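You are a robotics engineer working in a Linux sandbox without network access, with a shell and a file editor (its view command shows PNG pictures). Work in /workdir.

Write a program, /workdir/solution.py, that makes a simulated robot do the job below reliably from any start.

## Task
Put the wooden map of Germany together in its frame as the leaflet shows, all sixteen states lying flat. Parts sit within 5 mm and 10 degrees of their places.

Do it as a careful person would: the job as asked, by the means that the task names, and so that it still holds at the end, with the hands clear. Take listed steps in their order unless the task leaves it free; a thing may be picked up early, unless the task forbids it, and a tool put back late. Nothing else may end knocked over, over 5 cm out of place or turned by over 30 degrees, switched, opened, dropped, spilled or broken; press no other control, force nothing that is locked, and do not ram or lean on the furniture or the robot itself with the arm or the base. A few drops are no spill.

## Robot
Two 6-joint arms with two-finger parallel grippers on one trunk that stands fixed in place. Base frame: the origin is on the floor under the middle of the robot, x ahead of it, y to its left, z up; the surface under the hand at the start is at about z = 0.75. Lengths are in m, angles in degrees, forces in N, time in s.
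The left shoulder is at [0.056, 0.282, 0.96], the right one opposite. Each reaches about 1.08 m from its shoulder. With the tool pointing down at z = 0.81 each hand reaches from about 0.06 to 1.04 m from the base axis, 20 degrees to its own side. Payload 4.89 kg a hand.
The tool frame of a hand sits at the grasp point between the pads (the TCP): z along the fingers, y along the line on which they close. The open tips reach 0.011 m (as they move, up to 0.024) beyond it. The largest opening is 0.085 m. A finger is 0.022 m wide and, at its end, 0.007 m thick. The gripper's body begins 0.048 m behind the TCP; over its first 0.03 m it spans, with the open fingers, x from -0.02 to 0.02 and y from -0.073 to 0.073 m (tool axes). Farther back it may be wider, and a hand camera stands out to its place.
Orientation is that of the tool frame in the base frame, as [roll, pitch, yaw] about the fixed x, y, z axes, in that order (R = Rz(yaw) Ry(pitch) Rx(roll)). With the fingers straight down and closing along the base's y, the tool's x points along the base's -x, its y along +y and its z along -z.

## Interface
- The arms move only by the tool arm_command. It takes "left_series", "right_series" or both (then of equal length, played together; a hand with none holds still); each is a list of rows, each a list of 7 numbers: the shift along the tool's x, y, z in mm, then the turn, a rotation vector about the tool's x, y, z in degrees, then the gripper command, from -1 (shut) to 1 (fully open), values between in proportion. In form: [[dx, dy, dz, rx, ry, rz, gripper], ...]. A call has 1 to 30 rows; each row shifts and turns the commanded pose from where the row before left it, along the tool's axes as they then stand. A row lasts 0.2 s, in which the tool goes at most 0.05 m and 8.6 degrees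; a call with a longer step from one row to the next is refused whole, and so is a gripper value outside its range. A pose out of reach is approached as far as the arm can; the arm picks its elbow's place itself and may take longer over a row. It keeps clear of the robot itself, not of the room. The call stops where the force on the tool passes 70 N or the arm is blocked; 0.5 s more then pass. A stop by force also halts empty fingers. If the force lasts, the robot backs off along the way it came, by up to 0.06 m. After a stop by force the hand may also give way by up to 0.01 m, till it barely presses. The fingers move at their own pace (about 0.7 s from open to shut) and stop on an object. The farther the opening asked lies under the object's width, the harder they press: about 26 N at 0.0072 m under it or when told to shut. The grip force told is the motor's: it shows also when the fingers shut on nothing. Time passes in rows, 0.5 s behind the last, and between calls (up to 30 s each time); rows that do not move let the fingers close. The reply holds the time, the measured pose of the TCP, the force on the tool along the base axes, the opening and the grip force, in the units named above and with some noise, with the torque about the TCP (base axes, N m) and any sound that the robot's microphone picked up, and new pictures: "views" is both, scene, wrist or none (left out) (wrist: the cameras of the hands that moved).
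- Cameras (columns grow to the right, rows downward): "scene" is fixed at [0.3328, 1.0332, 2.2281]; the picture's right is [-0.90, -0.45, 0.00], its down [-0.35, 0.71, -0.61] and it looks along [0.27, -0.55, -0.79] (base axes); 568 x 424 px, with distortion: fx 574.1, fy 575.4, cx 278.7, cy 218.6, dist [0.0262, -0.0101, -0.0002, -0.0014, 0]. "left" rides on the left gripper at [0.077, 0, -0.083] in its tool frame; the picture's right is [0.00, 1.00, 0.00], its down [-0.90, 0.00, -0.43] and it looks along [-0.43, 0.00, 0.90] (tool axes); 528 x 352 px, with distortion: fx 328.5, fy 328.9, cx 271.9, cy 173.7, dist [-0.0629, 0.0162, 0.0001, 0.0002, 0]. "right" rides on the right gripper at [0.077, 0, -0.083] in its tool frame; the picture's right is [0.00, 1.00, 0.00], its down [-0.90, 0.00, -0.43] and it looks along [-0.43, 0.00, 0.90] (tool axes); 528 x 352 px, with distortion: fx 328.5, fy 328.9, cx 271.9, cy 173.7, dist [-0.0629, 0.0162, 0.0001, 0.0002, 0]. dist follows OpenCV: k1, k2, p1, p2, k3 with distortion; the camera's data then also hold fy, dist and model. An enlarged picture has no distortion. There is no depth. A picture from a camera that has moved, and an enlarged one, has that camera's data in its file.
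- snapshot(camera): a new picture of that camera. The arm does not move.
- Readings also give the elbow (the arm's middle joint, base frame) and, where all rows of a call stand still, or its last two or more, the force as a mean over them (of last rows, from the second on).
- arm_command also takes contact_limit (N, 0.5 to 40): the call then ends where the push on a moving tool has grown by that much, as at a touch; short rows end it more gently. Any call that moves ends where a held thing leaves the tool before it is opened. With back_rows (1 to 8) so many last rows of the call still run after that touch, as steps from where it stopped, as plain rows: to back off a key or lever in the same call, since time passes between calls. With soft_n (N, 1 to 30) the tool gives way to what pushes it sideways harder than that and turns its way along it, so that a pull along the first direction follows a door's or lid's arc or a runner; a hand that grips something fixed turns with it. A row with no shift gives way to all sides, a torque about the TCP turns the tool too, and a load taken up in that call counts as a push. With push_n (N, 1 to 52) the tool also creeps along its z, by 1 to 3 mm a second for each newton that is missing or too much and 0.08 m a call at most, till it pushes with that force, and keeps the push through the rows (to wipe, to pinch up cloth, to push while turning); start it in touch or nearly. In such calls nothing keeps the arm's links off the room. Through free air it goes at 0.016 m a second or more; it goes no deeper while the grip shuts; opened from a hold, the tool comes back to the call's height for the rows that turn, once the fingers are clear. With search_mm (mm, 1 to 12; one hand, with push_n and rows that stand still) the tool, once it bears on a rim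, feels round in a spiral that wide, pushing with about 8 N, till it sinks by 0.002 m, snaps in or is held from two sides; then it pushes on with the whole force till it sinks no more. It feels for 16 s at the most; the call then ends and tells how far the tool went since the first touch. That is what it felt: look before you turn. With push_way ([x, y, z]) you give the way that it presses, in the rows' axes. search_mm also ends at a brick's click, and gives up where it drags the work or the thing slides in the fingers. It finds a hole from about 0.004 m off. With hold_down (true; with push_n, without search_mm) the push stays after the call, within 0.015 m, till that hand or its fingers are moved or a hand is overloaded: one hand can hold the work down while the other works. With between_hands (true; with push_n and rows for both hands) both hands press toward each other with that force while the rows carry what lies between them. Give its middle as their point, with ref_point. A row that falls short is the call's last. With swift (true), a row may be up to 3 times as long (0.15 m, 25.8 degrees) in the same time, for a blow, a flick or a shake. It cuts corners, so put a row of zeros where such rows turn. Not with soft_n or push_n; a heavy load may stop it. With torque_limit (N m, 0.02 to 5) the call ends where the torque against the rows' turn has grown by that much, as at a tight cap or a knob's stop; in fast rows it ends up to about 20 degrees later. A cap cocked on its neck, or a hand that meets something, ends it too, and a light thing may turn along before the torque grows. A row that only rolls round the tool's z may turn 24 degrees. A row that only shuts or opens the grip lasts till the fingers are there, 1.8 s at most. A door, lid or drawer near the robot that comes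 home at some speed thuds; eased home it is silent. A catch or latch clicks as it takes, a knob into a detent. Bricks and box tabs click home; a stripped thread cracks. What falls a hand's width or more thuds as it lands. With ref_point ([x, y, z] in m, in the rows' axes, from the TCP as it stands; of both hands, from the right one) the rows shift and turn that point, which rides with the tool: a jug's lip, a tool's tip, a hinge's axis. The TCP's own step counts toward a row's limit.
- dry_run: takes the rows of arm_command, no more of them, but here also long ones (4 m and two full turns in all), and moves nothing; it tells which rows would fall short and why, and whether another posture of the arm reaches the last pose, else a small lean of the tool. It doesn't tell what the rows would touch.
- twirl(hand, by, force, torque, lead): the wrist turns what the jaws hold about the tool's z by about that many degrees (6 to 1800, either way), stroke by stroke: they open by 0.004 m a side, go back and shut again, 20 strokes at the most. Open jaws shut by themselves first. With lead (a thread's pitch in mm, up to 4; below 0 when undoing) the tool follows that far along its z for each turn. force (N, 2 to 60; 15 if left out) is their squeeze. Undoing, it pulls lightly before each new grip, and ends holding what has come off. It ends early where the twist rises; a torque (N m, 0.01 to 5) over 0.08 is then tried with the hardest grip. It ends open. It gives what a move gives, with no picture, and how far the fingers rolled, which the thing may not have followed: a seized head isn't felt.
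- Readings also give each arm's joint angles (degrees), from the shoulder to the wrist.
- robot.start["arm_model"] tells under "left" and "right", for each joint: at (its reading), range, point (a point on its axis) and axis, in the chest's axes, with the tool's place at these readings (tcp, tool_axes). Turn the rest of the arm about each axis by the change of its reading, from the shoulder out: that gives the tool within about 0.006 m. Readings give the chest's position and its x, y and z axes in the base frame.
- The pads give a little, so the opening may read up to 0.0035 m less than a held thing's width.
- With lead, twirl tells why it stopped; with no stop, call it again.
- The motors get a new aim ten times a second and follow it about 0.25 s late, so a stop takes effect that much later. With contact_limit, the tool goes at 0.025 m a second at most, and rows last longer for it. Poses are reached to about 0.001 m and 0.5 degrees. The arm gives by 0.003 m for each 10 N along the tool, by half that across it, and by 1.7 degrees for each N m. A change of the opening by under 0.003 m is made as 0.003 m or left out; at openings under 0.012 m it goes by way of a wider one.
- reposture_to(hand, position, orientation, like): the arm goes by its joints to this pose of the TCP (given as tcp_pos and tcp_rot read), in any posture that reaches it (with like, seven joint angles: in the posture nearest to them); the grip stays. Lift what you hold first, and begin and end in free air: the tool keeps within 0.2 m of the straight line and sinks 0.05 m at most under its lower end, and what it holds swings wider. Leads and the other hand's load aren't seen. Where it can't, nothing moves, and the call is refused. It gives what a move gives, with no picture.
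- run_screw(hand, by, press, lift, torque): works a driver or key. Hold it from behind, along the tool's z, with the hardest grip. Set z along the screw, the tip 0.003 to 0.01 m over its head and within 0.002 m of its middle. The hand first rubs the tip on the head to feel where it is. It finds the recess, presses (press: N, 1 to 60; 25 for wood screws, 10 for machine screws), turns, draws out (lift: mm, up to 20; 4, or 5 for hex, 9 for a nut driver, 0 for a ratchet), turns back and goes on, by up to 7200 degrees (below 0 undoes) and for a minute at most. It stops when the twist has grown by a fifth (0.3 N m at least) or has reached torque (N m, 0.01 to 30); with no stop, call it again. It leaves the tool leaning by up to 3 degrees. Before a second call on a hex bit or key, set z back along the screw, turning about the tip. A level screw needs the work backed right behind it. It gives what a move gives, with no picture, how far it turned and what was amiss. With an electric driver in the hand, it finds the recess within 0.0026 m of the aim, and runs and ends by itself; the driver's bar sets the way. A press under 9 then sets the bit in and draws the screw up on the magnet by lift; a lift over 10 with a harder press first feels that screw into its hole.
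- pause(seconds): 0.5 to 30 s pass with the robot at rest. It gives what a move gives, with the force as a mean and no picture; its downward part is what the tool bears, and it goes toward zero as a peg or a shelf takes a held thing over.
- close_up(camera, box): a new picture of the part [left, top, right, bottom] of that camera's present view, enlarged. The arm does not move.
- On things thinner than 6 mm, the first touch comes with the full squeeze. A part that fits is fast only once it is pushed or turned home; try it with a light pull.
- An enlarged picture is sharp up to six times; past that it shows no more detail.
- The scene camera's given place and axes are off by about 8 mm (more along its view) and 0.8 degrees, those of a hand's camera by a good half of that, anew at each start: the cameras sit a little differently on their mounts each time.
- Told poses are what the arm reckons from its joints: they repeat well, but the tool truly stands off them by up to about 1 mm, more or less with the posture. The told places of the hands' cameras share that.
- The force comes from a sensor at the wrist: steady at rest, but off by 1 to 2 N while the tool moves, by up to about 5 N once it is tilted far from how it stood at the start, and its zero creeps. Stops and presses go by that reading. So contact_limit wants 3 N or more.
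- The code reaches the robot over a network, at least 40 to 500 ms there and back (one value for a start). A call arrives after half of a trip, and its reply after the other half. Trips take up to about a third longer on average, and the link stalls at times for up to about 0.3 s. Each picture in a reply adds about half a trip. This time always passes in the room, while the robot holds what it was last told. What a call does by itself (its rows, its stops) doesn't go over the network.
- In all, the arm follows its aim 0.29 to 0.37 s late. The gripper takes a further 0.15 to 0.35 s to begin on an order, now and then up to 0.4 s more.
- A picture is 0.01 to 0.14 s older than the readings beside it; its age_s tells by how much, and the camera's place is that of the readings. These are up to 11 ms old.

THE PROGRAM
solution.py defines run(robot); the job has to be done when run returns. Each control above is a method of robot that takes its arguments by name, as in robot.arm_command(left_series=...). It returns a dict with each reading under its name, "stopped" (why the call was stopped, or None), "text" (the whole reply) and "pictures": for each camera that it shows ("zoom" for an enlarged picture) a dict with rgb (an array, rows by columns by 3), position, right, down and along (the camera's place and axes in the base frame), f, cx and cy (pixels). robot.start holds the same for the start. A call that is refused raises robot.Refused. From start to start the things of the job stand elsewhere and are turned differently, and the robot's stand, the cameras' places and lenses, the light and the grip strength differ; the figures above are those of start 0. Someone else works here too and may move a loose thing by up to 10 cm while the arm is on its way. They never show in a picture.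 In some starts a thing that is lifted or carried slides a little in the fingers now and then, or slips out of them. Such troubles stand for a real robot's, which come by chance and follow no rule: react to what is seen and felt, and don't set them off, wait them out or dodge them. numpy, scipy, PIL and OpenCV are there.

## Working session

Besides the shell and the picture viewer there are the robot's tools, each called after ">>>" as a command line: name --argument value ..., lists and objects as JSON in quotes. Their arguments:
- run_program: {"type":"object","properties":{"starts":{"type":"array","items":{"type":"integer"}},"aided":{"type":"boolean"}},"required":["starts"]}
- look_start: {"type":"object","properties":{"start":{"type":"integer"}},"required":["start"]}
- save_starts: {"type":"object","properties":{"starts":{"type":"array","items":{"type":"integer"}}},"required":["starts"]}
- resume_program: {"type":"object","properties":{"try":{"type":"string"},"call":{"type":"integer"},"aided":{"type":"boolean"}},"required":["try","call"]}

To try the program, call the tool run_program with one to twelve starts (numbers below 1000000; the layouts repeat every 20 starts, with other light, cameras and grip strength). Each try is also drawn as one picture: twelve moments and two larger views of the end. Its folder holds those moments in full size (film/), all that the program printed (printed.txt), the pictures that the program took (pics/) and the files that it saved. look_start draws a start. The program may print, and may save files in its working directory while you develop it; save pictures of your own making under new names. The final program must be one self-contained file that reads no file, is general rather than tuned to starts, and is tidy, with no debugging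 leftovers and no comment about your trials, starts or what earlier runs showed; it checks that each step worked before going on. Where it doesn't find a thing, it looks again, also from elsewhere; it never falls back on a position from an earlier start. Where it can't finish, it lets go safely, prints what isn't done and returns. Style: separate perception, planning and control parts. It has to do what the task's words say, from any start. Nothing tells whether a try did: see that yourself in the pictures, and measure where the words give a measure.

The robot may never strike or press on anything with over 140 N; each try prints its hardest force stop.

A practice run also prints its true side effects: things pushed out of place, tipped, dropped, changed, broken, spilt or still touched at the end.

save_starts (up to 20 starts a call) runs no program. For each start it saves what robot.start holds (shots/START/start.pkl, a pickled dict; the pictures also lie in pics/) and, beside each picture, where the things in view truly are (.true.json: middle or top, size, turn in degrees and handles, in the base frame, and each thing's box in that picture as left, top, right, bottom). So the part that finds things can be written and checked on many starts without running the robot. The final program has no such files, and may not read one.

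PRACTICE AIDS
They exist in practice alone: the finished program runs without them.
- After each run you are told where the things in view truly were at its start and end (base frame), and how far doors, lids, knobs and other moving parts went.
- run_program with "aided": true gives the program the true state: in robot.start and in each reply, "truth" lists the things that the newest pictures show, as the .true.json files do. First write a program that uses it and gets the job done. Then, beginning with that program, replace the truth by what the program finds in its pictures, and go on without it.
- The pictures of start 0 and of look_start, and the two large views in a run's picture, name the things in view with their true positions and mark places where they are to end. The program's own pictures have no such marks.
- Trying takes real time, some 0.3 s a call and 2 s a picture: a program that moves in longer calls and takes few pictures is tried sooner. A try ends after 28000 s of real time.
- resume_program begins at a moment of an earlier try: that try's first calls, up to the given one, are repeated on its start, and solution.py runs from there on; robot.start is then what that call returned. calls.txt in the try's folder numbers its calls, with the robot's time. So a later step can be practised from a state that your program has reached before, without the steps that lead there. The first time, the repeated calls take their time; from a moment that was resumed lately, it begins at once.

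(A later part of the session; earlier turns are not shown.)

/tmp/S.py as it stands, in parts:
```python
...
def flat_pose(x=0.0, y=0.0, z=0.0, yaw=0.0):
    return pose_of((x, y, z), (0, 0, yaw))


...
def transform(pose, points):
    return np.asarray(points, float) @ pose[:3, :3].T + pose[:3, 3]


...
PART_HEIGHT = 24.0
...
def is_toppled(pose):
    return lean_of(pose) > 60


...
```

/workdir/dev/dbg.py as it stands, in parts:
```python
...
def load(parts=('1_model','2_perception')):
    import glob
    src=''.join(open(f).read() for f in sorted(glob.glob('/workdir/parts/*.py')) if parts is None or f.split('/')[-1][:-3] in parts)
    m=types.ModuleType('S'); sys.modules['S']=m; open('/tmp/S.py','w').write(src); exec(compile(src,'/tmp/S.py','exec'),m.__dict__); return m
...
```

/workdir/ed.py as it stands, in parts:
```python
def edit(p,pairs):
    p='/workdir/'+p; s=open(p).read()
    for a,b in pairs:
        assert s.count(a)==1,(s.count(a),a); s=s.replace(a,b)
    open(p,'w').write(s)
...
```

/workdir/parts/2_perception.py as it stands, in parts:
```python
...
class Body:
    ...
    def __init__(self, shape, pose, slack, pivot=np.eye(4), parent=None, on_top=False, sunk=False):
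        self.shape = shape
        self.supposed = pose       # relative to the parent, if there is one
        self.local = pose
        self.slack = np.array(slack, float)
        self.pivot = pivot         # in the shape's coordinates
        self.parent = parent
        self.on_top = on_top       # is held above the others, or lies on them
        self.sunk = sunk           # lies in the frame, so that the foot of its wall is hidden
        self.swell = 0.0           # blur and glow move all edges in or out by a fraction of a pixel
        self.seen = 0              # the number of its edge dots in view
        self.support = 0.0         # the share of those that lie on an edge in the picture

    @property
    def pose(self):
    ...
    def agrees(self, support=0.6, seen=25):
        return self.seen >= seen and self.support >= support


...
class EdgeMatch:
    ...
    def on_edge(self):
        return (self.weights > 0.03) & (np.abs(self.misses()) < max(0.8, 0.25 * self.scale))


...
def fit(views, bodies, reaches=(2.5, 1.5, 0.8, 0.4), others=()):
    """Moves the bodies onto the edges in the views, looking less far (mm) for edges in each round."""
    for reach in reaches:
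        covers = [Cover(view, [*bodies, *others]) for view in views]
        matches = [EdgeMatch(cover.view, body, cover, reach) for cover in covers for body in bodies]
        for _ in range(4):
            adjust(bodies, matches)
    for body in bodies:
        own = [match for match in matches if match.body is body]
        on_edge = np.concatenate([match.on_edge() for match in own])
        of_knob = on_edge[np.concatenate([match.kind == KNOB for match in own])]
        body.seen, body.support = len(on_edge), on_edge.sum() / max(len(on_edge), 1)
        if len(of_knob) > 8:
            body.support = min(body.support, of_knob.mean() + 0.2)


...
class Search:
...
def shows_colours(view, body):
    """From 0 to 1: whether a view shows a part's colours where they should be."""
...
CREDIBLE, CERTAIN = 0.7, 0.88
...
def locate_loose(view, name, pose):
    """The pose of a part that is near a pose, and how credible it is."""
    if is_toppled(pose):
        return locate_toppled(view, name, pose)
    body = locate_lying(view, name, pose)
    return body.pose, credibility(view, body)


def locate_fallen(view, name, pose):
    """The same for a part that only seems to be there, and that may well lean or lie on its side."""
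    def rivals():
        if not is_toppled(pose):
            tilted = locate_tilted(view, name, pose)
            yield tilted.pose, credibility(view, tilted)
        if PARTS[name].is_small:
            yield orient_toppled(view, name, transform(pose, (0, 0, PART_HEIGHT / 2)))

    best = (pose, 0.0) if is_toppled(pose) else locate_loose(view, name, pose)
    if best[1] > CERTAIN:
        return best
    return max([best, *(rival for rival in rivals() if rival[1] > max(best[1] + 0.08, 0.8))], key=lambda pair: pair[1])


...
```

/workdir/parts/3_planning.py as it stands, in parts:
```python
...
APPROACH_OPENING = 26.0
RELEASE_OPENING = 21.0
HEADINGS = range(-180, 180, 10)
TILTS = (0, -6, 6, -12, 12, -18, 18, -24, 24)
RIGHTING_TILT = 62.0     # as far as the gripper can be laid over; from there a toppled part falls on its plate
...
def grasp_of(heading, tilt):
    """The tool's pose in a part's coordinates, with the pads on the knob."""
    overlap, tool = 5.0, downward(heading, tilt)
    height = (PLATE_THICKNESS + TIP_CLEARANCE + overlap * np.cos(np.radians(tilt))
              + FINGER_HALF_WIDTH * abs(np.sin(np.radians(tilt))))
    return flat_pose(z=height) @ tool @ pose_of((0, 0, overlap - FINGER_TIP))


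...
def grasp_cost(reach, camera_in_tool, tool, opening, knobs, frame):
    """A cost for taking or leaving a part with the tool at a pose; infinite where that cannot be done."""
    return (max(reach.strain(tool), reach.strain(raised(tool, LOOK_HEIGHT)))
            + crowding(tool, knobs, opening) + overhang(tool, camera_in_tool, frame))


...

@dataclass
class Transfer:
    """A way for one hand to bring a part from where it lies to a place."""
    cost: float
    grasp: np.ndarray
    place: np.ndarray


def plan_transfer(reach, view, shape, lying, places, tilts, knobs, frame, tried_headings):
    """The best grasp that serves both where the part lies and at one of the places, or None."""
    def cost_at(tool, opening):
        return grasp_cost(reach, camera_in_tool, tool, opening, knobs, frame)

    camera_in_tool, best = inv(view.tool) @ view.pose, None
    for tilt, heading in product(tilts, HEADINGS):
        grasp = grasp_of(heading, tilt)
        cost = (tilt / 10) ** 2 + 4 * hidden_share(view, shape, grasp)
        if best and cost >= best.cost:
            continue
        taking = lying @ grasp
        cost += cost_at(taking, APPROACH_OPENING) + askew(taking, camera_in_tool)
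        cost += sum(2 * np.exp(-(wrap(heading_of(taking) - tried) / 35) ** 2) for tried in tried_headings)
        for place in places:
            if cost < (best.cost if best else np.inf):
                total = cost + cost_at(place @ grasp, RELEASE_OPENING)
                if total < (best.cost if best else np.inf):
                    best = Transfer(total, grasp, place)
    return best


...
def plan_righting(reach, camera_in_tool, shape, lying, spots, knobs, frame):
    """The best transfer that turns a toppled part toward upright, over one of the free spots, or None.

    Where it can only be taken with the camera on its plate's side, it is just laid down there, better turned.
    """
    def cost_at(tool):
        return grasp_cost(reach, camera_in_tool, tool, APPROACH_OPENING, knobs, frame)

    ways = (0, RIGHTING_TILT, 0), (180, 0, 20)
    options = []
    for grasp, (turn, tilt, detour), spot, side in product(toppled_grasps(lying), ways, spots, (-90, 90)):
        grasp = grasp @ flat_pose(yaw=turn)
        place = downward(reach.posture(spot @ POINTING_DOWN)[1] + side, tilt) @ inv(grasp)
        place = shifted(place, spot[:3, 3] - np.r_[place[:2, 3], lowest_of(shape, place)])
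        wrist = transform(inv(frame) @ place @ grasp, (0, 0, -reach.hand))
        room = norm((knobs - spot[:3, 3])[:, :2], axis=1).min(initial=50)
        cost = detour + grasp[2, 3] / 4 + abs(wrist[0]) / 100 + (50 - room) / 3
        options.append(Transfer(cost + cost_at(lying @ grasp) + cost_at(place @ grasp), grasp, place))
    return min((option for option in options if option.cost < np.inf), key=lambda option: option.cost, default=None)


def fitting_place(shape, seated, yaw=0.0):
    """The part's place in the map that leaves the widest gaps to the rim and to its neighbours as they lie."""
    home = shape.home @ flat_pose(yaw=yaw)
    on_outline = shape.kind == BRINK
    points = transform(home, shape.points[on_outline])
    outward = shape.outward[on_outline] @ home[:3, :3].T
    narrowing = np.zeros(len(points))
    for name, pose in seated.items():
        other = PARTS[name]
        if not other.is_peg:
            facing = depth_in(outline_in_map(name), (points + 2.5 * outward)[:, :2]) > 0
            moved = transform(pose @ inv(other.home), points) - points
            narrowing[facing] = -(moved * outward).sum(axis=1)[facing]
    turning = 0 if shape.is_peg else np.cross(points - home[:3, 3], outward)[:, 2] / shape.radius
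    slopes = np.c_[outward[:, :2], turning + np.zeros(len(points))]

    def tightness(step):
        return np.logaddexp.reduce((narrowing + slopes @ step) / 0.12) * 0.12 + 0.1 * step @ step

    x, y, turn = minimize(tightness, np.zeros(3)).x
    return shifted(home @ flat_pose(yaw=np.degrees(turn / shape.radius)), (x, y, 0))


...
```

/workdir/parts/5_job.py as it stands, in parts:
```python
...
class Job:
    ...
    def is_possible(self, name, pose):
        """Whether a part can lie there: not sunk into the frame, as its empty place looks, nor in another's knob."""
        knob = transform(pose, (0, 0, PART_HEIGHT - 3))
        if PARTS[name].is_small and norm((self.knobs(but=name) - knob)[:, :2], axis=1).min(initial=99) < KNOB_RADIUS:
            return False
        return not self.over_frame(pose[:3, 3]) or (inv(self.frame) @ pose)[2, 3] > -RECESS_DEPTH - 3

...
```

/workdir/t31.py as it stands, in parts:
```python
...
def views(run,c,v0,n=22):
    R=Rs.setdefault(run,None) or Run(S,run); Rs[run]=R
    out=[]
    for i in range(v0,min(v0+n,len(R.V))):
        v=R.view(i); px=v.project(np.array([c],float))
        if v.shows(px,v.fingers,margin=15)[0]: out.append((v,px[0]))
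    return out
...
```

```bash
cd /workdir; cat parts/5_job.py
```

```text
# ======================================================================================================
# The job
# ======================================================================================================

HOVER_HEIGHT = 10.0      # of a part's underside over its place, for the last look
PLUGGED_HEIGHT = 5.3     # a peg lower than this sticks in its hole, and would lift its state if pulled
NUDGES = ((0, 0), (0, 0), *circle(0.6, 3))    # of the aim, for one try after another at a part's place
PRESS_FORCES = (12, 24, 38)
TRIES_PER_PART = 10
TRIES_IN_ALL = 70
FRAME_SLACK = (3, 3, 3, 0.6, 0.6, 0.6)
SEATED_SLACK = (0.3, 0.3, 0.05, 0.05, 0.05, 0.3)

# Where the cameras are turned to in search of loose parts, in map coordinates, for the right hand.
SURVEY_SPOTS = ((290, -60), (290, 110), (470, 60), (290, 260), (470, -90), (470, 220), (120, -220))


class FrameLost(Interrupted):
    """The frame is not where it was last seen."""


class Job:
    """Knows where things are, and takes the parts into the frame one by one."""

    def __init__(self, robot):
        self.left, self.right = self.arms = Arm(robot, "left"), Arm(robot, "right")
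        self.frame = None
        self.loose = {}              # the poses of the parts that have been found and are not yet in the frame
        self.seated = {}             # the poses, in map coordinates, of the parts that are
        self.doubtful = set()        # seated parts that a picture did not show as expected
        self.vacated = {}            # where, off the frame, parts have been taken from
        self.tries = Counter()       # for each part, since it was last seated
        self.tried_headings = {name: [] for name in PARTS}
        self.search_headings = cycle((0, 35, -35))

    # ---- Moving about ----

    def park(self, arm):
        outward = np.sign(arm.reach.base[1])
        spot = shifted(downward(0), arm.reach.base + (420, 60 * outward, 0))
        if norm((arm.aim - spot)[:3, 3]) > 20:
            arm.travel(spot, self.frame)

    def use(self, arm):
        self.park(self.right if arm is self.left else self.left)
        arm.set_jaws(APPROACH_OPENING)

    def nearest_arm(self, point):
        return min(self.arms, key=lambda arm: norm(arm.reach.base - point))

    def turn_to(self, arm, target, distance, heading=0.0, tilt=0.0):
        self.use(arm)
        arm.travel(viewpoint(arm.reach, arm.camera_in_tool, target, distance, heading, tilt), self.frame)

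    def look_at(self, arm, target, distance, heading=0.0, tilt=0.0):
        self.turn_to(arm, target, distance, heading, tilt)
        return arm.look()

    # ---- Finding things ----

    def seek_frame(self, arm):
        for x, y in ((690, 0), (690, 150), (690, -150), (540, 0), (820, 0)):
            frame = find_frame(self.look_at(arm, (x, y, TABLE_HEIGHT), 430, tilt=12), self.seated)
            if frame:
                self.frame = frame.pose
                return
        raise Interrupted("the frame is not to be seen")

    def calibrate_camera(self, arm):
        """Looks at the empty frame from several sides, to learn how the camera sits on the hand."""
        sightings = []
        for heading, tilt, distance in ((0, -15, 300), (70, 10, 290), (0, 20, 230), (-70, 10, 290)) * 2:
            view = self.look_at(arm, transform(self.frame, (0, -20, 0)), distance, heading, tilt)
            frame = find_frame(view)
            if frame and sightings and norm((frame.pose - self.frame)[:2, 3]) > 25:
                sightings = []
            if frame:
                self.frame = frame.pose
                sightings.append((view.told_pose, inv(view.pose) @ frame.pose))
            else:
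                self.seek_frame(arm)
            if len(sightings) == 4:
                arm.correction, self.frame = calibrate(sightings, self.frame)
                return
        raise Interrupted("the frame is not seen well enough to calibrate the cameras")

    def over_frame(self, points):
        return (np.abs(transform(inv(self.frame), points)[..., :2]) < np.array(FRAME_SIZE[:2]) / 2).all(axis=-1)

    def knobs(self, but=None):
        poses = {**self.loose, **{name: self.frame @ pose for name, pose in self.seated.items()}}
        tops = [transform(pose, (0, 0, PART_HEIGHT - 3)) for name, pose in poses.items() if name != but]
        return np.reshape(tops, (-1, 3))

    def strays(self):
        """The loose parts that lie on the frame."""
        return {name: Body(PARTS[name], pose, np.ones(6), on_top=True)
                for name, pose in self.loose.items() if self.over_frame(pose[:3, 3])}

    def clearings(self):
        """Shapes and poses of the places beside the frame that parts have left, and that are still free."""
        knobs = self.knobs()
        return [(PARTS[name], pose) for name, pose in self.vacated.items()
                if (depth_in(PARTS[name].outline, transform(inv(pose), knobs)[:, :2]) < 0).all()]

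    def empty_places(self):
        return [state for state in STATES if state not in self.seated]

    def unclaimed(self, places):
        """Which places are free of the knobs of the parts that are known."""
        free = np.ones(len(places), bool)
        for knob in self.knobs():
            free &= norm(places - knob[:2], axis=1) > 1.7 * KNOB_RADIUS
        return free

    def unclaimed_off_frame(self, places):
        return self.unclaimed(places) & ~self.over_frame(at_height(places, TABLE_HEIGHT))

    def is_possible(self, name, pose):
        """Whether a part can lie there: not sunk into the frame, as its empty place looks, nor in another's knob."""
        knob = transform(pose, (0, 0, PART_HEIGHT - 3))
        if PARTS[name].is_small and norm((self.knobs(but=name) - knob)[:, :2], axis=1).min(initial=99) < KNOB_RADIUS:
            return False
        return not self.over_frame(pose[:3, 3]) or (inv(self.frame) @ pose)[2, 3] > -RECESS_DEPTH - 3

    @staticmethod
    def examine(arm, name, pose, locate=locate_loose):
        """A loose part's pose as an enlarged picture shows it, and how credible it is there."""
        view = arm.look(transform(pose, (0, 0, 10)), PARTS[name].radius + 14)
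        return locate(view, name, pose)

    def recognise(self, arm, view):
        """Notes which parts lie flat beside the frame in a view; small or doubtful ones get an enlarged look."""
        search = Search(view, TABLE_HEIGHT + 3)
        for name in sorted(set(PARTS) - set(self.loose), key=lambda name: -PARTS[name].radius):
            for pose, belief in find_part(search, PARTS[name], self.unclaimed_off_frame):
                if belief < CERTAIN or PARTS[name].is_small:
                    pose, belief = self.examine(arm, name, pose)
                if belief > CREDIBLE:
                    self.loose[name] = pose
                    break

    def survey(self, arm, spots):
        for spot in spots:
            if len(self.loose) < len(PARTS):
                self.recognise(arm, self.look_at(arm, self.beside_frame(arm, spot), 290))

    def beside_frame(self, arm, spot):
        return transform(self.frame, (-spot[0] if arm is self.left else spot[0], spot[1], -FRAME_SIZE[2]))

    def spot(self, name, target, heading=0.0):
        """Turns a camera to a point, and notes a stray part if it lies in view, be it on top of others."""
        arm = self.nearest_arm(target)
        view = self.look_at(arm, target, 270, heading, tilt=8)
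        best = CREDIBLE
        for guess in find_stray(view, name, self.unclaimed if PARTS[name].is_small else anywhere):
            pose, belief = self.examine(arm, name, guess, locate_fallen)
            if belief > best and self.is_possible(name, pose):
                self.loose[name], best = pose, belief
            if best > CERTAIN:
                break
        return best > CREDIBLE

    def seek_near(self, name, point):
        """Looks for a part round a point, from more than one side."""
        looks = ((0, 0), 0), ((60, 50), 30), ((-60, -50), -30), ((60, -50), -30), ((-60, 50), 30)
        return any(self.spot(name, np.r_[point[:2] + offset, TABLE_HEIGHT], heading) for offset, heading in looks)

    def seek(self, name):
        """Looks for a part on the frame, then all over the table; each time round from another side."""
        targets = [transform(self.frame, (0, y, 0)) for y in (-70, 70)]
        targets += [self.beside_frame(arm, spot) for spot, arm in product(SURVEY_SPOTS, self.arms)]
        heading = next(self.search_headings)
        return any(self.spot(name, target, heading) for target in targets)

    def views_of(self, arm, shape, pose):
        """The hand's whole view, and for a small part an enlarged one as well."""
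        return [arm.look()] + ([arm.look(transform(pose, (0, 0, 5)), 32)] if shape.is_small else [])

    def register(self, views, *parts):
        """Brings the poses of the frame and of the parts in it up to date; more parts may be in the views."""
        frame = Body(FRAME, self.frame, FRAME_SLACK)
        others = {name: Body(PARTS[name], pose, SEATED_SLACK, parent=frame, sunk=True)
                  for name, pose in self.seated.items()}
        bodies = [frame, *others.values()]
        fit(views, bodies, reaches=(4, 2.5, 1.5, 0.8, 0.5, 0.4), others=[*parts, *self.strays().values()])
        if sum(body.support * body.seen for body in bodies) < 0.5 * sum(body.seen for body in bodies):
            raise FrameLost("the frame is not where it was")
        self.frame = frame.pose
        for name, other in others.items():
            if other.agrees():
                self.seated[name] = other.local
            elif other.seen > 60 and other.support < 0.4:
                self.doubtful.add(name)
        return bodies

    # ---- Checking the work ----

    def check(self, arm, name, sightings):
        """Notes a part as seated if the hand's camera shows it lying flat in its place.

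        The sightings are earlier views of the place, each with the frame's pose in it. The new views join them.
        """
        shape = PARTS[name]
        self.seated.pop(name, None)
        views = self.views_of(arm, shape, self.frame @ shape.home)
        others = self.register(views, Body(shape, self.frame @ shape.home, np.ones(6)))
        others += [stray for stray in self.strays().values() if stray.shape is not shape]
        sightings += [(view, self.frame) for view in views]
        views = [view.moved(self.frame @ inv(frame)) for view, frame in sightings]
        body = locate_placed(views, shape, self.frame @ shape.home, others)
        in_map = inv(self.frame) @ body.pose
        is_there = body.agrees() and shows_colours(views[-1], body) > 0.3
        in_the_way = self.tries[name] < 4 and intrusion(shape, in_map, self.empty_places()) > 1.0
        if is_there and lies_home(shape, in_map) and not in_the_way:
            self.loose.pop(name, None)
            self.seated[name], self.tries[name] = flat_pose(*in_map[:2, 3], -RECESS_DEPTH, yaw_of(in_map)), 0
            return
        if is_there and body.agrees(support=0.7) and self.is_possible(name, body.pose):
            self.loose[name] = body.pose
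        raise Interrupted("it does not lie well in its place")

    def recheck(self, name):
        """Looks closely at a part's place, and tells whether the part lies there.

        A second look from another side is taken in doubt, and always for a small part, whose height shows poorly.
        """
        sightings = []
        for heading in (0, 70):
            target = transform(self.frame @ PARTS[name].home, (0, 0, PLATE_THICKNESS))
            arm = self.nearest_arm(target)
            self.turn_to(arm, target, 175, heading * -np.sign(arm.reach.base[1]))
            try:
                self.check(arm, name, sightings)
                if heading or not PARTS[name].is_small:
                    return True
            except FrameLost:
                self.seek_frame(arm)
            except Interrupted:
                pass
        return False

    def settle_doubts(self):
        for name in [name for name in self.seated if name in self.doubtful]:
            self.recheck(name)
        self.doubtful.clear()

    def inspect(self):
        """Looks the map over, and strikes off the parts that no longer lie in their places."""
        confirmed = set()
        for y in (-70, 70):
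            target = transform(self.frame, (0, y, 0))
            arm = self.nearest_arm(target)
            try:
                bodies = self.register([self.look_at(arm, target, 230, tilt=8)])
            except FrameLost:
                self.seek_frame(arm)
                continue
            confirmed |= {body.shape.name for body in bodies
                          if body.agrees(support=0.8, seen=len(body.shape.points) / 2) and not body.shape.is_small}
        self.doubtful = set(self.seated) - confirmed
        self.settle_doubts()

    # ---- Handling a part ----

    def choose(self, name):
        """The hand and transfer for a part, and whether that goes to its place or only to a stopover."""
        shape, lying, knobs = PARTS[name], self.loose[name], self.knobs(but=name)

        def best_of(plan):
            options = [(arm, transfer) for arm in self.arms if (transfer := plan(arm))]
            return min(options, key=lambda option: option[1].cost, default=None)

        def best_to(places, tilts):
            return best_of(lambda arm: plan_transfer(arm.reach, arm.gripping_view, shape, lying, places, tilts,
                                                     knobs, self.frame, self.tried_headings[name]))

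        front = transform(self.frame, (0, -90, 0))
        if is_toppled(lying):
            spots = [pose for other, pose in self.clearings() if not other.is_small]
            choice = best_of(lambda arm: plan_righting(arm.reach, arm.camera_in_tool, shape, lying, spots,
                                                       knobs, self.frame))
        else:
            yaws = range(0, 360, 30) if shape.is_peg else [0]
            if choice := best_to([self.frame @ shape.home @ flat_pose(yaw=yaw) for yaw in yaws], TILTS):
                return *choice, True
            in_frame = [(PARTS[state], self.frame @ PARTS[state].home) for state in self.empty_places()]
            choice = best_to(stopovers(shape, in_frame + self.clearings(), front), TILTS + STEEP_TILTS)
        if not choice:
            raise Interrupted("no hand can take it")
        return *choice, False

    def take(self, arm, name, grasp):
        """Closes the fingers on a part's knob; tells its pose in the tool frame."""
        self.use(arm)
        arm.travel(raised(self.loose[name] @ grasp, LOOK_HEIGHT), self.frame)
        pose, belief = self.examine(arm, name, self.loose.pop(name))
        if belief < 0.6:
            raise Interrupted("it is not where it was")
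        goal = pose @ grasp
        arm.follow([raised(goal, 20)], stride=12, rest=0)
        if is_toppled(pose):
            arm.sink(30, stride=2)
            arm.rise(2)
        else:
            arm.sink(20, stride=3)
        if (arm.pose - goal)[2, 3] > (10 if is_toppled(pose) else 5):
            raise Interrupted("the fingers met something")
        arm.set_jaws(0)
        if not arm.holds_part:
            raise Interrupted("the fingers missed the knob")
        in_hand = squared(inv(arm.pose) @ pose)
        return shifted(in_hand, (0, -transform(in_hand, (0, 0, PINCH_HEIGHT))[1], 0))

    def carry(self, arm, shape, in_hand, place):
        height = TABLE_HEIGHT + CARRY_HEIGHT
        arm.rise(height - lowest_of(shape, arm.pose @ in_hand))
        arm.travel(raised(place, height - lowest_of(shape, place)) @ inv(in_hand), self.frame)

    def sight(self, arm, name, in_hand):
        """Measures the held part against the frame; tells its pose in the tool frame and its place."""
        if not arm.holds_part:
            raise Interrupted("it has slipped out")
        shape = PARTS[name]
        views = self.views_of(arm, shape, arm.pose @ in_hand)
        body = locate_held(views, name, arm.pose, in_hand)
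        if not body.agrees(support=0.55):
            raise Interrupted("it is not seen in the fingers")
        self.register(views, body)
        yaw = yaw_of(inv(self.frame) @ body.pose) if shape.is_peg else 0.0
        return inv(arm.pose) @ body.pose, self.frame @ fitting_place(shape, self.seated, yaw)

    def insert(self, arm, name, in_hand):
        """Lowers the held part into its place. A peg is a tight fit, and is pressed until it is home."""
        def left_to_go():
            return (arm.pose @ in_hand - place)[2, 3]

        is_peg = PARTS[name].is_peg
        in_hand, place = self.sight(arm, name, in_hand)
        heights = max(HOVER_HEIGHT, left_to_go() - 8), HOVER_HEIGHT
        arm.move([raised(place, height) @ inv(in_hand) for height in heights], stride=8, contact_limit=BUMP_FORCE)
        for nudge in NUDGES:
            in_hand, place = self.sight(arm, name, in_hand)
            arm.align(shifted(place, (*nudge, HOVER_HEIGHT)) @ inv(in_hand), in_hand[:3, 3])
            arm.sink(left_to_go() + 3, stride=1.0)
            for force in PRESS_FORCES:
                if is_peg and arm.holds_part and 0.7 < left_to_go() < PLATE_THICKNESS + 1.5:
                    arm.press(force)
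            if left_to_go() < (PLUGGED_HEIGHT if is_peg else 2.5):
                return
            arm.move([raised(place, HOVER_HEIGHT) @ inv(in_hand)], stride=8)
        raise Interrupted("it does not go in")

    def let_go(self, arm):
        arm.set_jaws(RELEASE_OPENING)
        arm.rise(LOOK_HEIGHT)

    def set_down(self, arm):
        """Leaves whatever the hand holds on what lies beneath it, and takes the hand clear."""
        if arm.holds_part:
            arm.sink(arm.pose[2, 3] - TABLE_HEIGHT - FINGER_TIP, stride=2)
        if arm.jaws == 0 or arm.pose[2, 3] < TABLE_HEIGHT + FINGER_TIP + CARRY_HEIGHT:
            self.let_go(arm)

    def take_back(self, arm, name, grasp, origin):
        """Carries a held part to a free place beside the frame, if the hand gets there, or else to where it lay."""
        def is_reachable(place):
            cost = grasp_cost(arm.reach, arm.camera_in_tool, place @ grasp, RELEASE_OPENING, knobs, self.frame)
            return cost < np.inf and not is_laid_over(place @ grasp)

        shape, clearings, knobs = PARTS[name], self.clearings(), self.knobs()
        places = [pose for other, pose in clearings if other is shape] + stopovers(shape, clearings, origin[:3, 3])
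        self.carry(arm, shape, inv(grasp), next(filter(is_reachable, places), origin))

    def move_part(self, name):
        """One try at bringing a part to its place, or to a stopover on the way there."""
        shape, origin = PARTS[name], self.loose[name]
        off = inv(self.frame @ shape.home) @ origin
        is_plugged = shape.is_peg and norm(off[:2, 3]) < 3 and off[2, 3] < PLUGGED_HEIGHT
        arm, transfer, direct = self.choose(name)
        self.tried_headings[name].append(heading_of(origin @ transfer.grasp))
        try:
            in_hand = self.take(arm, name, transfer.grasp)
            if lean_of(origin) < 2 and not self.over_frame(origin[:3, 3]):
                self.vacated[name] = origin
            if is_plugged:
                arm.press(PRESS_FORCES[-1])
            else:
                self.carry(arm, shape, in_hand, transfer.place)
                if not direct:
                    self.set_down(arm)
                    self.seek_near(name, transfer.place[:3, 3])
                    return
                self.insert(arm, name, in_hand)
            self.let_go(arm)
            self.check(arm, name, [])
        except Interrupted as trouble:
            print(f"{name}: {trouble}")
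            if arm.holds_part:
                with suppress(Interrupted):
                    self.take_back(arm, name, transfer.grasp, origin)
            last_seen = transform(arm.pose, (0, 0, FINGER_TIP))
            self.set_down(arm)
            if isinstance(trouble, FrameLost):
                self.seek_frame(arm)
            if name not in self.loose:
                self.seek_near(name, last_seen)

    def put_in(self, name):
        self.tries[name] += 1
        may_be_in = name not in self.loose or norm((self.frame @ PARTS[name].home - self.loose[name])[:2, 3]) < 4
        if may_be_in and self.recheck(name):
            return
        if name not in self.loose and not self.seek(name):
            self.tries[name] += 2
            raise Interrupted("it is not to be seen")
        self.move_part(name)

    def next_part(self):
        """The leaflet's next part, unless one lies in the way on the frame. What keeps failing is put off."""
        def rank(name):
            lacks_host = any(host not in self.seated for host in HOSTS.get(name, ()))
            step = -1 if name in strays else [name in step for step in LEAFLET_STEPS].index(True)
            height = self.loose[name][2, 3] if name in strays else 0
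            return lacks_host, step + self.tries[name] // 4, self.tries[name] // 2, -height

        strays = self.strays()
        left = [name for name in PARTS if name not in self.seated and self.tries[name] < TRIES_PER_PART]
        return min(left, key=rank, default=None)

    def run(self):
        self.seek_frame(self.left)
        for arm in self.arms:
            self.calibrate_camera(arm)
            self.survey(arm, SURVEY_SPOTS[:2])
        for spot, arm in product(SURVEY_SPOTS[2:], (self.right, self.left)):
            self.survey(arm, [spot])
        for _ in range(TRIES_IN_ALL):
            name = self.next_part()
            if name is None:
                break
            with self.attempt(name):
                self.put_in(name)
            with self.attempt("The map"):
                self.settle_doubts()
                if self.next_part() is None:
                    self.inspect()

    @contextmanager
    def attempt(self, subject):
        """Lets the job go on, with empty hands, after a step that could not be finished."""
        try:
            yield
        except Interrupted as trouble:
            print(f"{subject}: {trouble}")
            for arm in self.arms:
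                with suppress(Interrupted):
                    self.set_down(arm)


def run(robot):
    job = Job(robot)
    with job.attempt("Stopped"):
        job.run()
    for arm in job.arms:
        with job.attempt("Parking"):
            job.park(arm)
    missing = [name for name in PARTS if name not in job.seated]
    print(f"Not in the frame: {', '.join(missing)}" if missing else "All sixteen states lie in the frame.")
```

```bash
cd /workdir; ls; ls runs | tail -30; ls shots | head -30; cat dev/cock.py; cat dev/hook.py | head -120
```

```text
ba.py
build.sh
dev
e1.py
ed.py
gen_model.py
ins.py
mkdrop.sh
mkexp.py
mm.py
mont.py
mv.py
orth.py
parts
parts_v10
parts_v11
parts_v12
parts_v9
pc.py
pics
reach.py
rect.py
runs
sh.py
shots
solution.py
st.py
st2.py
start0
sv.py
t1.py
t10.py
t11.py
t12.py
t13.py
t14.py
t15.py
t16.py
t17.py
t18.py
t19.py
t2.py
t20.py
t21.py
t22.py
t23.py
t24.py
t25.py
t26.py
t27.py
t28.py
t29.py
t3.py
t30.py
t31.py
t32.py
t33.py
t34.py
t4.py
t5.py
t6.py
t7.py
t8.py
t9.py
tr.py
v
012_start201
012_start204
012_start205
012_start207
012_start208
012_start209
012_start211
012_start212
013_start201
013_start204
013_start207
013_start208
013_start209
013_start212
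014_start201
014_start207
014_start209
014_start212
015_start200
015_start203
015_start206
015_start210
015_start213
015_start215
016_start200
016_start203
016_start206
016_start210
016_start213
016_start215
0
1
10
11
12
13
14
15
16
17
18
19
2
3
4
5
6
7
8
9

# ---- development: let small parts fall from just over their places ----
_DROPPED = []
_insert = Job.insert
def _truth(arm, name):
    t = arm.robot.snapshot(camera="scene").get("truth") or []
    for x in (t["things"] if isinstance(t, dict) else t):
        if x["name"].split()[0] == name.lower().split()[0]:
            _p("   TRUTH", x["name"], x["centre"], "yaw", x["yaw"], "tilt", x["tilt"], x["foot_top_z"])
def _insert2(self, arm, name, in_hand):
    if not PARTS[name].is_small or name in _DROPPED:
        return _insert(self, arm, name, in_hand)
    _DROPPED.append(name)
    self.tries[name] -= 1
    rng = np.random.default_rng(int(abs(self.frame[0, 3]) * 1000) + len(_DROPPED))
    in_hand, place = self.sight(arm, name, in_hand)
    a = rng.uniform(0, 6.28); d = rng.uniform(0.8, 3.5); h = rng.uniform(9, 22)
    arm.move([shifted(place, (d * np.cos(a), d * np.sin(a), h)) @ inv(in_hand)], stride=8)
    arm.set_jaws(25); arm.rise(30); arm.set_jaws(0)
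    _p(f"  DROP {name} off {d:.1f} height {h:.0f} view {len(_VIEWS)}")
    _truth(arm, name)
    raise Interrupted("d")
Job.insert = _insert2
_check = Job.check
def _check2(self, arm, name, sightings):
    try:
        _check(self, arm, name, sightings)
    finally:
        if PARTS[name].is_small and name != "Berlin": _truth(arm, name)
Job.check = _check2


# ---- development logging ----
import pickle as _pk, time as _tm
_LOG = []
_OUT = open("dev.txt", "w")
def _p(*a):
    print(*a, file=_OUT, flush=True)
def _r(x, n=2):
    return np.round(x, n).tolist()
_T = [0.0, ""]
_read = Arm.read
def _read2(self, reply):
    _read(self, reply); _T[0] = reply["time"]; _T[1] = reply["text"] if "text" in reply else ""
Arm.read = _read2
_vinit = View.__init__
_VIEWS = []
_look = Arm.look
def _look2(self, point=None, radius=0.0):
    box = {}
    def init(v, picture, correction, tool, opening):
        _vinit(v, picture, correction, tool, opening)
        v.index = len(_VIEWS)
        pic = {k: x for k, x in picture.items() if k != "rgb"}
        pic["png"] = cv2.imencode(".png", picture["rgb"])[1]
        _VIEWS.append((pic, correction, tool, opening))
    View.__init__ = init
    try:
        return _look(self, point, radius)
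    finally:
        View.__init__ = _vinit
Arm.look = _look2
_JOB = [None]
def _note(ctx, views, bodies, extra=None):
    job = _JOB[0]
    _LOG.append(dict(ctx=ctx, t=_T[0], views=[v.index for v in views], extra=extra, frame=job.frame, seated=dict(job.seated), loose=dict(job.loose),
                     bodies=[dict(name=b.shape.name, supposed=b.supposed, before=b.supposed, local=b.local, pose=b.pose, slack=b.slack, child=b.parent is not None,
                                  held=b.on_top, sunk=b.sunk, seen=b.seen, support=b.support, swell=b.swell) for b in bodies]))
    return f"  [{len(_LOG)-1}] {ctx} v{views[0].index}"
def _wrapf(name, show):
    inner = globals()[name]
    def outer(*a, **k):
        r = inner(*a, **k); _p(show(a, k, r)); return r
    globals()[name] = outer
def _b(b):
    return f" {b.shape.name[:10]} sup {b.support:.2f}/{b.seen}"
def _off(b):
    return f" off {_r(step_of(inv(_JOB[0].frame @ b.shape.home) @ b.pose), 1)}"
_wrapf("locate_lying", lambda a, k, b: _note("lying", [a[0]], [b], a[2]) + _b(b) + f" cred {credibility(a[0], b):.2f} at {_r(b.pose[:3, 3], 1)} {yaw_of(b.pose):.1f} lean {lean_of(b.pose):.1f} moved {_r((b.pose - a[2])[:3, 3], 1)}")
_wrapf("locate_tilted", lambda a, k, b: _note("tilted", [a[0]], [b], a[2]) + _b(b) + f" cred {credibility(a[0], b):.2f} at {_r(b.pose[:3, 3], 1)} {yaw_of(b.pose):.1f} lean {lean_of(b.pose):.1f}")
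_lt = locate_toppled
def locate_toppled(view, name, pose):
    p, c = _lt(view, name, pose)
    if c > 0.5: _p(f"  toppled v{view.index} {name} cred {c:.2f} at {_r(p[:3, 3], 1)} az {np.degrees(np.arctan2(p[1, 2], p[0, 2])):.0f} lean {lean_of(p):.0f}")
    return p, c
def _held(a, k, b):
    new = inv(a[2]) @ b.pose
    return _note("held", a[0], [b], (a[2], a[3])) + _b(b) + f" slid {_r((new - a[3])[:3, 3])} {_r(step_of(new @ inv(a[3]))[3:], 1)}" + _off(b)
_wrapf("locate_held", _held)
_fit_part = fit_part
def fit_part(views, body, span=0.0, others=()):
    r = _fit_part(views, body, span, others)
    if body.sunk:
        _p(_note("check", views, [*others, body]) + _b(body) + _off(body))
    return r
def _wrap(cls, name, show=None):
    if not hasattr(cls, name): return
    inner = getattr(cls, name)
    def outer(self, *a, **k):
        if cls is Job: _JOB[0] = self
        before = self.frame if cls is Job else self.pose
        try:
            result = inner(self, *a, **k)
        except Interrupted as e:
            "changed by as much" in str(e) or _p(f"  !! {name}: {str(e)[:150]} t={_T[0]}" + (f" at {_r(self.pose[:3, 3], 0)} op {self.opening:.1f}" if cls is Arm else "")); raise
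        if show: _p(show(self, a, result, before))
        return result
    setattr(cls, name, outer)
_wrap(Job, "register", lambda s, a, r, b: "   " + _note("register", a[0], r) + f" frame {r[0].support:.2f}/{r[0].seen} {_r(step_of(inv(b) @ s.frame), 1)} nb " + " ".join(f"{o.support:.1f}" for o in r[1:] if o.seen > 25))
_wrap(Job, "calibrate_camera", lambda s, a, r, b: f"calib {a[0].side} {_r(step_of(a[0].correction))} frame {_r(step_of(s.frame))}")
_wrap(Job, "recognise", lambda s, a, r, b: f"recognise {a[0].side} v{a[1].index} missing {[n[:8] for n in PARTS if n not in s.loose]} t={_T[0]}")
_wrap(Job, "spot", lambda s, a, r, b: f"spot {a[0]} at {_r(a[1], 0)} -> {r} last v{len(_VIEWS) - 1} t={_T[0]} cpu={_tm.process_time():.0f}")
_wrap(Job, "recheck", lambda s, a, r, b: f"recheck {a[0]} -> {r} loose {a[0] in s.loose} t={_T[0]}")
_wrap(Job, "set_down", lambda s, a, r, b: f"  set down, hand at {_r(a[0].pose[:3, 3], 0)} v{len(_VIEWS)} t={_T[0]}")
_wrap(Job, "choose", lambda s, a, r, b: f"== {a[0]} {r[0].side} cost {r[1].cost:.1f} tilt {np.degrees(np.arcsin(r[1].grasp[2, 0])):.0f} heading {heading_of(s.loose[a[0]] @ r[1].grasp):.0f}->{heading_of(r[1].place @ r[1].grasp):.0f} direct {r[2]} t={_T[0]} cpu={_tm.process_time():.0f}")
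for _n in ("take", "carry", "sight", "insert", "check", "seek_frame"): _wrap(Job, _n)
_wrap(Arm, "follow"); _wrap(Arm, "move")
_wrap(Job, "inspect", lambda s, a, r, b: f"inspected t={_T[0]}")
_wrap(Arm, "align", lambda s, a, r, b: f"      align miss {_r(transform(s.pose, a[1]) - transform(a[0], a[1]))} rot {_r(step_of(s.pose @ inv(a[0]))[3:], 1)} aim {_r((s.aim - s.pose)[:3, 3], 1)}")
_wrap(Arm, "sink", lambda s, a, r, b: f"      sink {a[0]:.1f} went {_r((s.pose - b)[:3, 3])} left {a[0] + (s.pose - b)[2, 3]:.1f} F {_r(s.force, 1)} op {s.opening:.1f}")
_run = run
def run(robot):
    began = _tm.time()
    try:
        _run(robot)
    finally:
        _pk.dump((_VIEWS, _LOG), open("log.pkl", "wb"))
        print(f"robot time {_T[0]:.0f}, real {_tm.time() - began:.0f}, cpu {_tm.process_time():.0f}, pictures {len(_VIEWS)}")
```

View /workdir/start0/pics/000_scene.png

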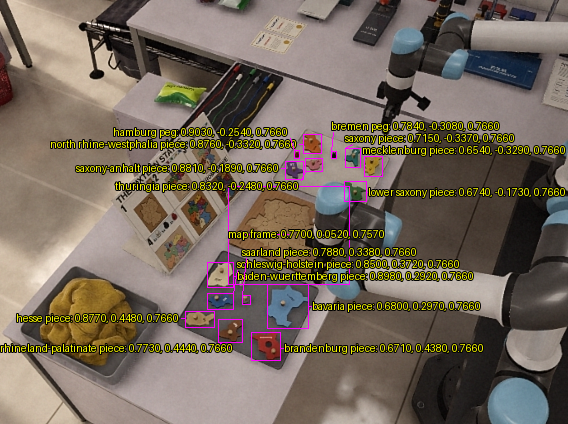

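```bash
cd /workdir; cat > t35.py <<'E'
import json,glob,numpy as np
for s in range(20):
    f=glob.glob(f'shots/{s}/pics/*scene*.true.json')[0]
    t=json.load(open(f)); th=t['things'] if isinstance(t,dict) else t
    fr=[x for x in th if 'frame' in x['name']][0]
    c=np.array(fr['centre'])*1000; yaw=np.radians(fr['yaw'])
    P=np.array([np.array(x['centre'])*1000 for x in th if 'piece' in x['name'] or 'peg' in x['name']])
    R=np.array([[np.cos(yaw),-np.sin(yaw)],[np.sin(yaw),np.cos(yaw)]])
    L=(P[:,:2]-c[:2])@R
    print(s,c[:2].round(),round(fr['yaw']),'x',P[:,0].min().round(),P[:,0].max().round(),'local',L.min(0).round(),L.max(0).round(),[x['name'] for x in th if 'table' in x['name']])
E
python3 t35.py
```

```text
0 [770.  52.] -90 x 654.0 903.0 local [-396. -116.] [389. 133.] []
1 [656.  -3.] -89 x 554.0 936.0 local [-391. -109.] [383. 275.] []
2 [783.  12.] -91 x 654.0 1029.0 local [-396. -122.] [400. 249.] []
3 [664.  57.] -90 x 554.0 794.0 local [-503. -110.] [435. 130.] []
4 [653.  -3.] -88 x 554.0 907.0 local [-503. -112.] [389. 244.] []
5 [702.  50.] -86 x 604.0 966.0 local [-470. -124.] [390. 248.] []
6 [684. -55.] -90 x 554.0 910.0 local [-523. -130.] [382. 226.] []
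7 [678.  55.] -90 x 554.0 803.0 local [-394. -124.] [392. 125.] []
8 [679. -48.] -92 x 554.0 903.0 local [-400. -122.] [391. 234.] []
9 [766. -98.] -87 x 654.0 1014.0 local [-505. -132.] [490. 235.] []
10 [762. -47.] -88 x 640.0 1022.0 local [-503. -139.] [489. 247.] []
11 [725. -53.] -88 x 604.0 973.0 local [-401. -134.] [390. 241.] []
12 [742.   4.] -90 x 654.0 1014.0 local [-395.  -88.] [411. 272.] []
13 [593.  54.] -91 x 504.0 881.0 local [-515.  -82.] [405. 292.] []
14 [662.  -5.] -93 x 554.0 917.0 local [-409. -112.] [384. 270.] []
15 [675. -50.] -92 x 554.0 922.0 local [-514. -118.] [389. 256.] []
16 [702.   9.] -92 x 604.0 996.0 local [-394.  -94.] [397. 308.] []
17 [718. 103.] -93 x 602.0 948.0 local [-508. -117.] [387. 242.] []
18 [598.   6.] -93 x 504.0 865.0 local [-505.  -97.] [416. 282.] []
19 [694. -57.] -88 x 604.0 946.0 local [-408. -103.] [383. 241.] []
```

```bash
cd /workdir; grep -n -i "bremen" runs/016_start213/dev.txt | cut -c1-170 | head -60
```

```text
5:recognise left v5 missing ['North Rh', 'Saxony-A', 'Lower Sa', 'Mecklenb', 'Baden-Wu', 'Saarland', 'Rhinelan', 'Hesse', 'Thuringi', 'Saxony', 'Berlin', 'Bremen', 'Hambu
8:recognise left v9 missing ['North Rh', 'Saxony-A', 'Lower Sa', 'Mecklenb', 'Baden-Wu', 'Hesse', 'Thuringi', 'Saxony', 'Bremen', 'Hamburg'] t=32.0
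10:recognise right v16 missing ['North Rh', 'Saxony-A', 'Baden-Wu', 'Hesse', 'Bremen', 'Hamburg'] t=59.0
11:  [5] lying v18 Bremen sup 1.00/118 cred 1.00 at [637.0, -352.4, 753.9] -1.8 lean 0.0 moved [1.2, -2.3, 0.3]
259:== Bremen right cost 2.3 tilt -0 heading -2->29 direct True t=757.5 cpu=40
260:  [147] lying v123 Bremen sup 1.00/117 cred 1.00 at [637.4, -352.3, 754.0] -1.8 lean 0.0 moved [0.4, 0.1, 0.0]
262:  [148] held v124 Bremen sup 0.99/86 slid [0.25, -0.36, -0.04] [0.0, 0.0, -0.0] off [0.5, -0.2, 37.2, -0.3, -0.3, 119.9]
264:  DROP Bremen off 2.0 height 15 view 126
265:   TRUTH bremen peg [0.67, 0.092, 0.774] yaw 98.0 tilt 15 [0.759, 0.788]
267:  [150] lying v127 Bremen sup 0.66/116 cred 0.66 at [673.5, 91.8, 754.0] -0.0 lean 0.0 moved [1.1, -0.6, 1.2]
268:  [151] tilted v127 Bremen sup 0.92/114 cred 0.92 at [673.6, 92.2, 761.2] 0.1 lean 15.8
269:spot Bremen at [673.0, 92.0, 750.0] -> True last v127 t=800.4 cpu=42
271:  [153] check v128 Bremen sup 0.48/167 off [-0.1, -0.5, -0.4, 0.3, 0.5, 0.0]
273:   TRUTH bremen peg [0.67, 0.092, 0.774] yaw 98.0 tilt 15 [0.759, 0.788]
275:  [155] check v128 Bremen sup 0.55/332 off [-0.6, -0.2, 0.1, 0.5, -0.1, 0.0]
277:   TRUTH bremen peg [0.67, 0.092, 0.774] yaw 98.0 tilt 15 [0.759, 0.788]
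278:recheck Bremen -> False loose True t=808.5
279:== Bremen left cost 4.0 tilt -0 heading -160->-41 direct True t=808.5 cpu=43
280:  [156] lying v132 Bremen sup 0.96/117 cred 0.96 at [673.6, 92.8, 761.9] 0.2 lean 14.9 moved [0.0, 0.6, 0.7]
284:  [158] check v133 Bremen sup 0.64/169 off [0.8, 0.8, 0.1, -0.8, 0.2, -0.0]
285:   TRUTH bremen peg [0.67, 0.091, 0.772] yaw 98.0 tilt 13 [0.758, 0.786]
333:  [189] check v158 Bremen sup 0.46/166 off [0.8, -0.5, 0.2, -0.1, 0.4, -0.0]
335:   TRUTH bremen peg [0.67, 0.091, 0.772] yaw 99.0 tilt 13 [0.758, 0.786]
337:  [191] check v158 Bremen sup 0.54/333 off [0.0, -0.1, 0.2, 0.3, 0.7, -0.0]
339:   TRUTH bremen peg [0.67, 0.091, 0.772] yaw 99.0 tilt 13 [0.758, 0.786]
340:recheck Bremen -> False loose False t=935.3
350:  [197] check v166 Bremen sup 0.59/167 off [0.7, -0.4, -0.3, 0.1, 0.3, 0.0]
352:   TRUTH bremen peg [0.67, 0.091, 0.772] yaw 99.0 tilt 13 [0.758, 0.786]
354:  [199] check v166 Bremen sup 0.54/334 off [0.0, -0.2, 0.0, 0.2, 0.9, -0.0]
356:   TRUTH bremen peg [0.67, 0.091, 0.772] yaw 99.0 tilt 13 [0.758, 0.786]
357:recheck Bremen -> False loose False t=951.0
358:  [200] lying v171 Bremen sup 0.73/82 cred 0.73 at [390.5, 25.1, 754.0] 0.0 lean 0.0 moved [-0.1, 2.3, 0.8]
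359:  [201] tilted v171 Bremen sup 0.76/75 cred 0.76 at [389.8, 25.2, 754.1] -1.5 lean 11.1
360:  toppled v171 Bremen cred 0.60 at [389.2, 10.0, 768.5] az 82 lean 104
361:  toppled v171 Bremen cred 0.62 at [391.6, 9.8, 766.1] az 93 lean 109
362:  toppled v171 Bremen cred 0.67 at [395.3, 27.0, 759.6] az -166 lean 102
363:  toppled v171 Bremen cred 0.56 at [390.6, 29.1, 766.8] az -80 lean 100
364:  toppled v171 Bremen cred 0.64 at [389.0, 10.3, 754.7] az 88 lean 85
365:  toppled v171 Bremen cred 0.58 at [385.8, 28.1, 760.0] az -61 lean 67
366:  toppled v171 Bremen cred 0.83 at [390.4, 29.5, 761.5] az -83 lean 69
367:  toppled v171 Bremen cred 0.60 at [385.7, 8.6, 759.8] az 62 lean 69
368:  toppled v171 Bremen cred 0.66 at [391.7, 15.6, 766.1] az 102 lean 133
369:  toppled v171 Bremen cred 0.68 at [392.2, 27.0, 773.6] az -85 lean 136
370:  toppled v171 Bremen cred 0.69 at [394.7, 25.6, 780.2] az -101 lean 135
371:  toppled v171 Bremen cred 0.63 at [393.2, 22.4, 770.4] az 121 lean 127
372:  [202] lying v172 Bremen sup 0.65/84 cred 0.65 at [390.4, 25.6, 754.0] 0.0 lean 0.0 moved [1.5, -0.9, 1.1]
373:  [203] tilted v172 Bremen sup 0.86/76 cred 0.86 at [391.0, 24.2, 758.7] 0.1 lean 11.3
374:  toppled v172 Bremen cred 0.58 at [389.0, 8.8, 768.6] az 79 lean 98
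375:  toppled v172 Bremen cred 0.71 at [390.4, 12.3, 760.4] az 96 lean 113
376:  toppled v172 Bremen cred 0.74 at [396.3, 27.3, 764.2] az -162 lean 101
377:  toppled v172 Bremen cred 0.73 at [390.0, 9.6, 759.1] az 88 lean 84
378:  toppled v172 Bremen cred 0.70 at [385.6, 28.2, 759.4] az -61 lean 66
379:  toppled v172 Bremen cred 0.69 at [389.8, 29.0, 759.0] az -82 lean 63
380:  toppled v172 Bremen cred 0.66 at [391.9, 15.1, 767.0] az 101 lean 132
381:  toppled v172 Bremen cred 0.54 at [393.6, 22.4, 772.2] az 124 lean 131
382:  toppled v172 Bremen cred 0.71 at [392.3, 27.0, 774.1] az -85 lean 138
383:  toppled v172 Bremen cred 0.74 at [393.9, 26.2, 776.5] az -100 lean 133
384:  toppled v172 Bremen cred 0.62 at [392.4, 25.7, 776.3] az -95 lean 172
385:  toppled v170 Bremen cred 0.68 at [392.0, 29.1, 768.6] az -89 lean 98
386:  toppled v170 Bremen cred 0.66 at [385.0, 28.3, 771.7] az 110 lean 105
```

View /workdir/shots/13/pics/000_scene.png

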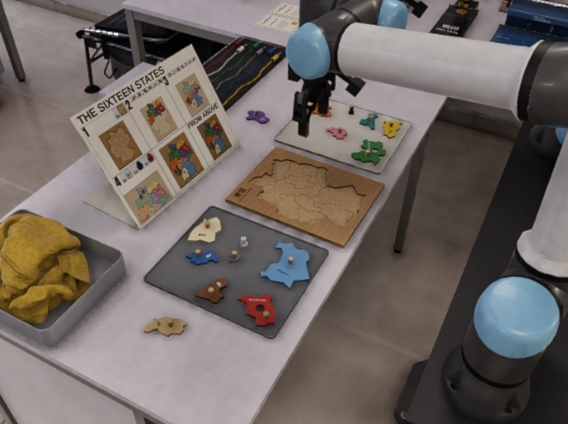

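```bash
cd /workdir; cp -r parts parts_v13; cat ed.py; cat > e2.py <<'E'
from ed import edit, between
edit('parts/2_perception.py', [
("""        self.support = 0.0         # the share of those that lie on an edge in the picture
""", """        self.support = 0.0         # the share of those that lie on an edge in the picture
        self.knob_support = 1.0    # the same for the top of its knob alone
"""),
("""        body.seen, body.support = len(on_edge), on_edge.sum() / max(len(on_edge), 1)
        if len(of_knob) > 8:
            body.support = min(body.support, of_knob.mean() + 0.2)
""", """        body.seen, body.knob_support = len(on_edge), of_knob.mean() if len(of_knob) > 8 else 1.0
        body.support = min(on_edge.sum() / max(len(on_edge), 1), body.knob_support + 0.2)
"""),
("""    best = (pose, 0.0) if is_toppled(pose) else locate_loose(view, name, pose)
    if best[1] > CERTAIN:
        return best
    return max([best, *(rival for rival in rivals() if rival[1] > max(best[1] + 0.08, 0.8))], key=lambda pair: pair[1])
""", """    best, belief = (pose, 0.0) if is_toppled(pose) else locate_loose(view, name, pose)
    for rival, rival_belief in rivals() if belief < CERTAIN else ():
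        if rival_belief > max(belief + 0.08, 0.8):
            best, belief = rival, rival_belief
    return best, belief
"""),
])
edit('parts/3_planning.py', [
("""def fitting_place(shape""", '''def plan_pinches(reach, camera_in_tool, peg, place, knobs, frame):
    """The cost and the tool poses of two crosswise pinches that set a peg upright in its place, or None.

    The last pinch closes along the way that the peg leans.
    """
    options = []
    for heading, turn in product(HEADINGS, (-90, 90)):
        tools = [flat_pose(*place[:3, 3]) @ grasp_of(heading + offset, 0) for offset in (turn, 0)]
        cost = sum(grasp_cost(reach, camera_in_tool, tool, WIDE_OPENING, knobs, frame) for tool in tools)
        options.append(Pinches(cost + 10 * abs(tools[-1][:3, 0] @ peg[:3, 2]), tools))
    return cheapest(options)


def fitting_place(shape'''),
("""def plan_transfer(reach""", '''@dataclass
class Pinches:
    """Poses at which one hand is to pinch a knob, one after the other."""
    cost: float
    tools: list


def cheapest(options):
    return min((option for option in options if option.cost < np.inf), key=lambda option: option.cost, default=None)


def plan_transfer(reach'''),
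("""    return min((option for option in options if option.cost < np.inf), key=lambda option: option.cost, default=None)


def plan_pinches""", """    return cheapest(options)


def plan_pinches"""),
("""RELEASE_OPENING = 21.0
""", """RELEASE_OPENING = 21.0
WIDE_OPENING = 34.0      # round a knob that leans
"""),
])
edit('parts/5_job.py', [
('''        """Whether a part can lie there: not sunk into the frame, as its empty place looks, nor in another's knob."""
        knob = transform(pose, (0, 0, PART_HEIGHT - 3))
''', '''        """Whether a part can lie there: on the table, not in another's knob, and not sunk into the frame."""
        knob = transform(pose, (0, 0, PART_HEIGHT - 3))
        if knob[0] < self.frame[0, 3] - TABLE_FRONT:
            return False
'''),
("""FRAME_SLACK =""", """TABLE_FRONT = 185.0      # the table ends within this distance in front of the frame's middle
FRAME_SLACK ="""),
("""        is_there = body.agrees() and shows_colours(views[-1], body) > 0.3
""", """        is_there = body.agrees() and shows_colours(views[-1], body) > 0.3
        is_there = is_there and not (shape.is_peg and body.knob_support < 0.8)
"""),
("""        if is_there and body.agrees(support=0.7) and self.is_possible(name, body.pose):
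            self.loose[name] = body.pose
""", """        pose, belief = body.pose, body.support * is_there
        if belief < CREDIBLE and shape.is_small and name not in self.loose:
            pose, belief = locate_fallen(views[-1], name, self.frame @ shape.home)
        if belief > CREDIBLE and self.is_possible(name, pose):
            self.loose[name] = pose
"""),
])
E
python3 e2.py; grep -n "def best_of" -A4 parts/5_job.py
```

```text
def edit(p,pairs):
    p='/workdir/'+p; s=open(p).read()
    for a,b in pairs:
        assert s.count(a)==1,(s.count(a),a); s=s.replace(a,b)
    open(p,'w').write(s)
def between(p,start,end,new):
    p='/workdir/'+p; s=open(p).read(); assert s.count(start)==1,(s.count(start),start)
    i=s.index(start); j=s.index(end,i+1); open(p,'w').write(s[:i]+new+s[j:])
279:        def best_of(plan):
280-            options = [(arm, transfer) for arm in self.arms if (transfer := plan(arm))]
281-            return min(options, key=lambda option: option[1].cost, default=None)
282-
283-        def best_to(places, tilts):
```

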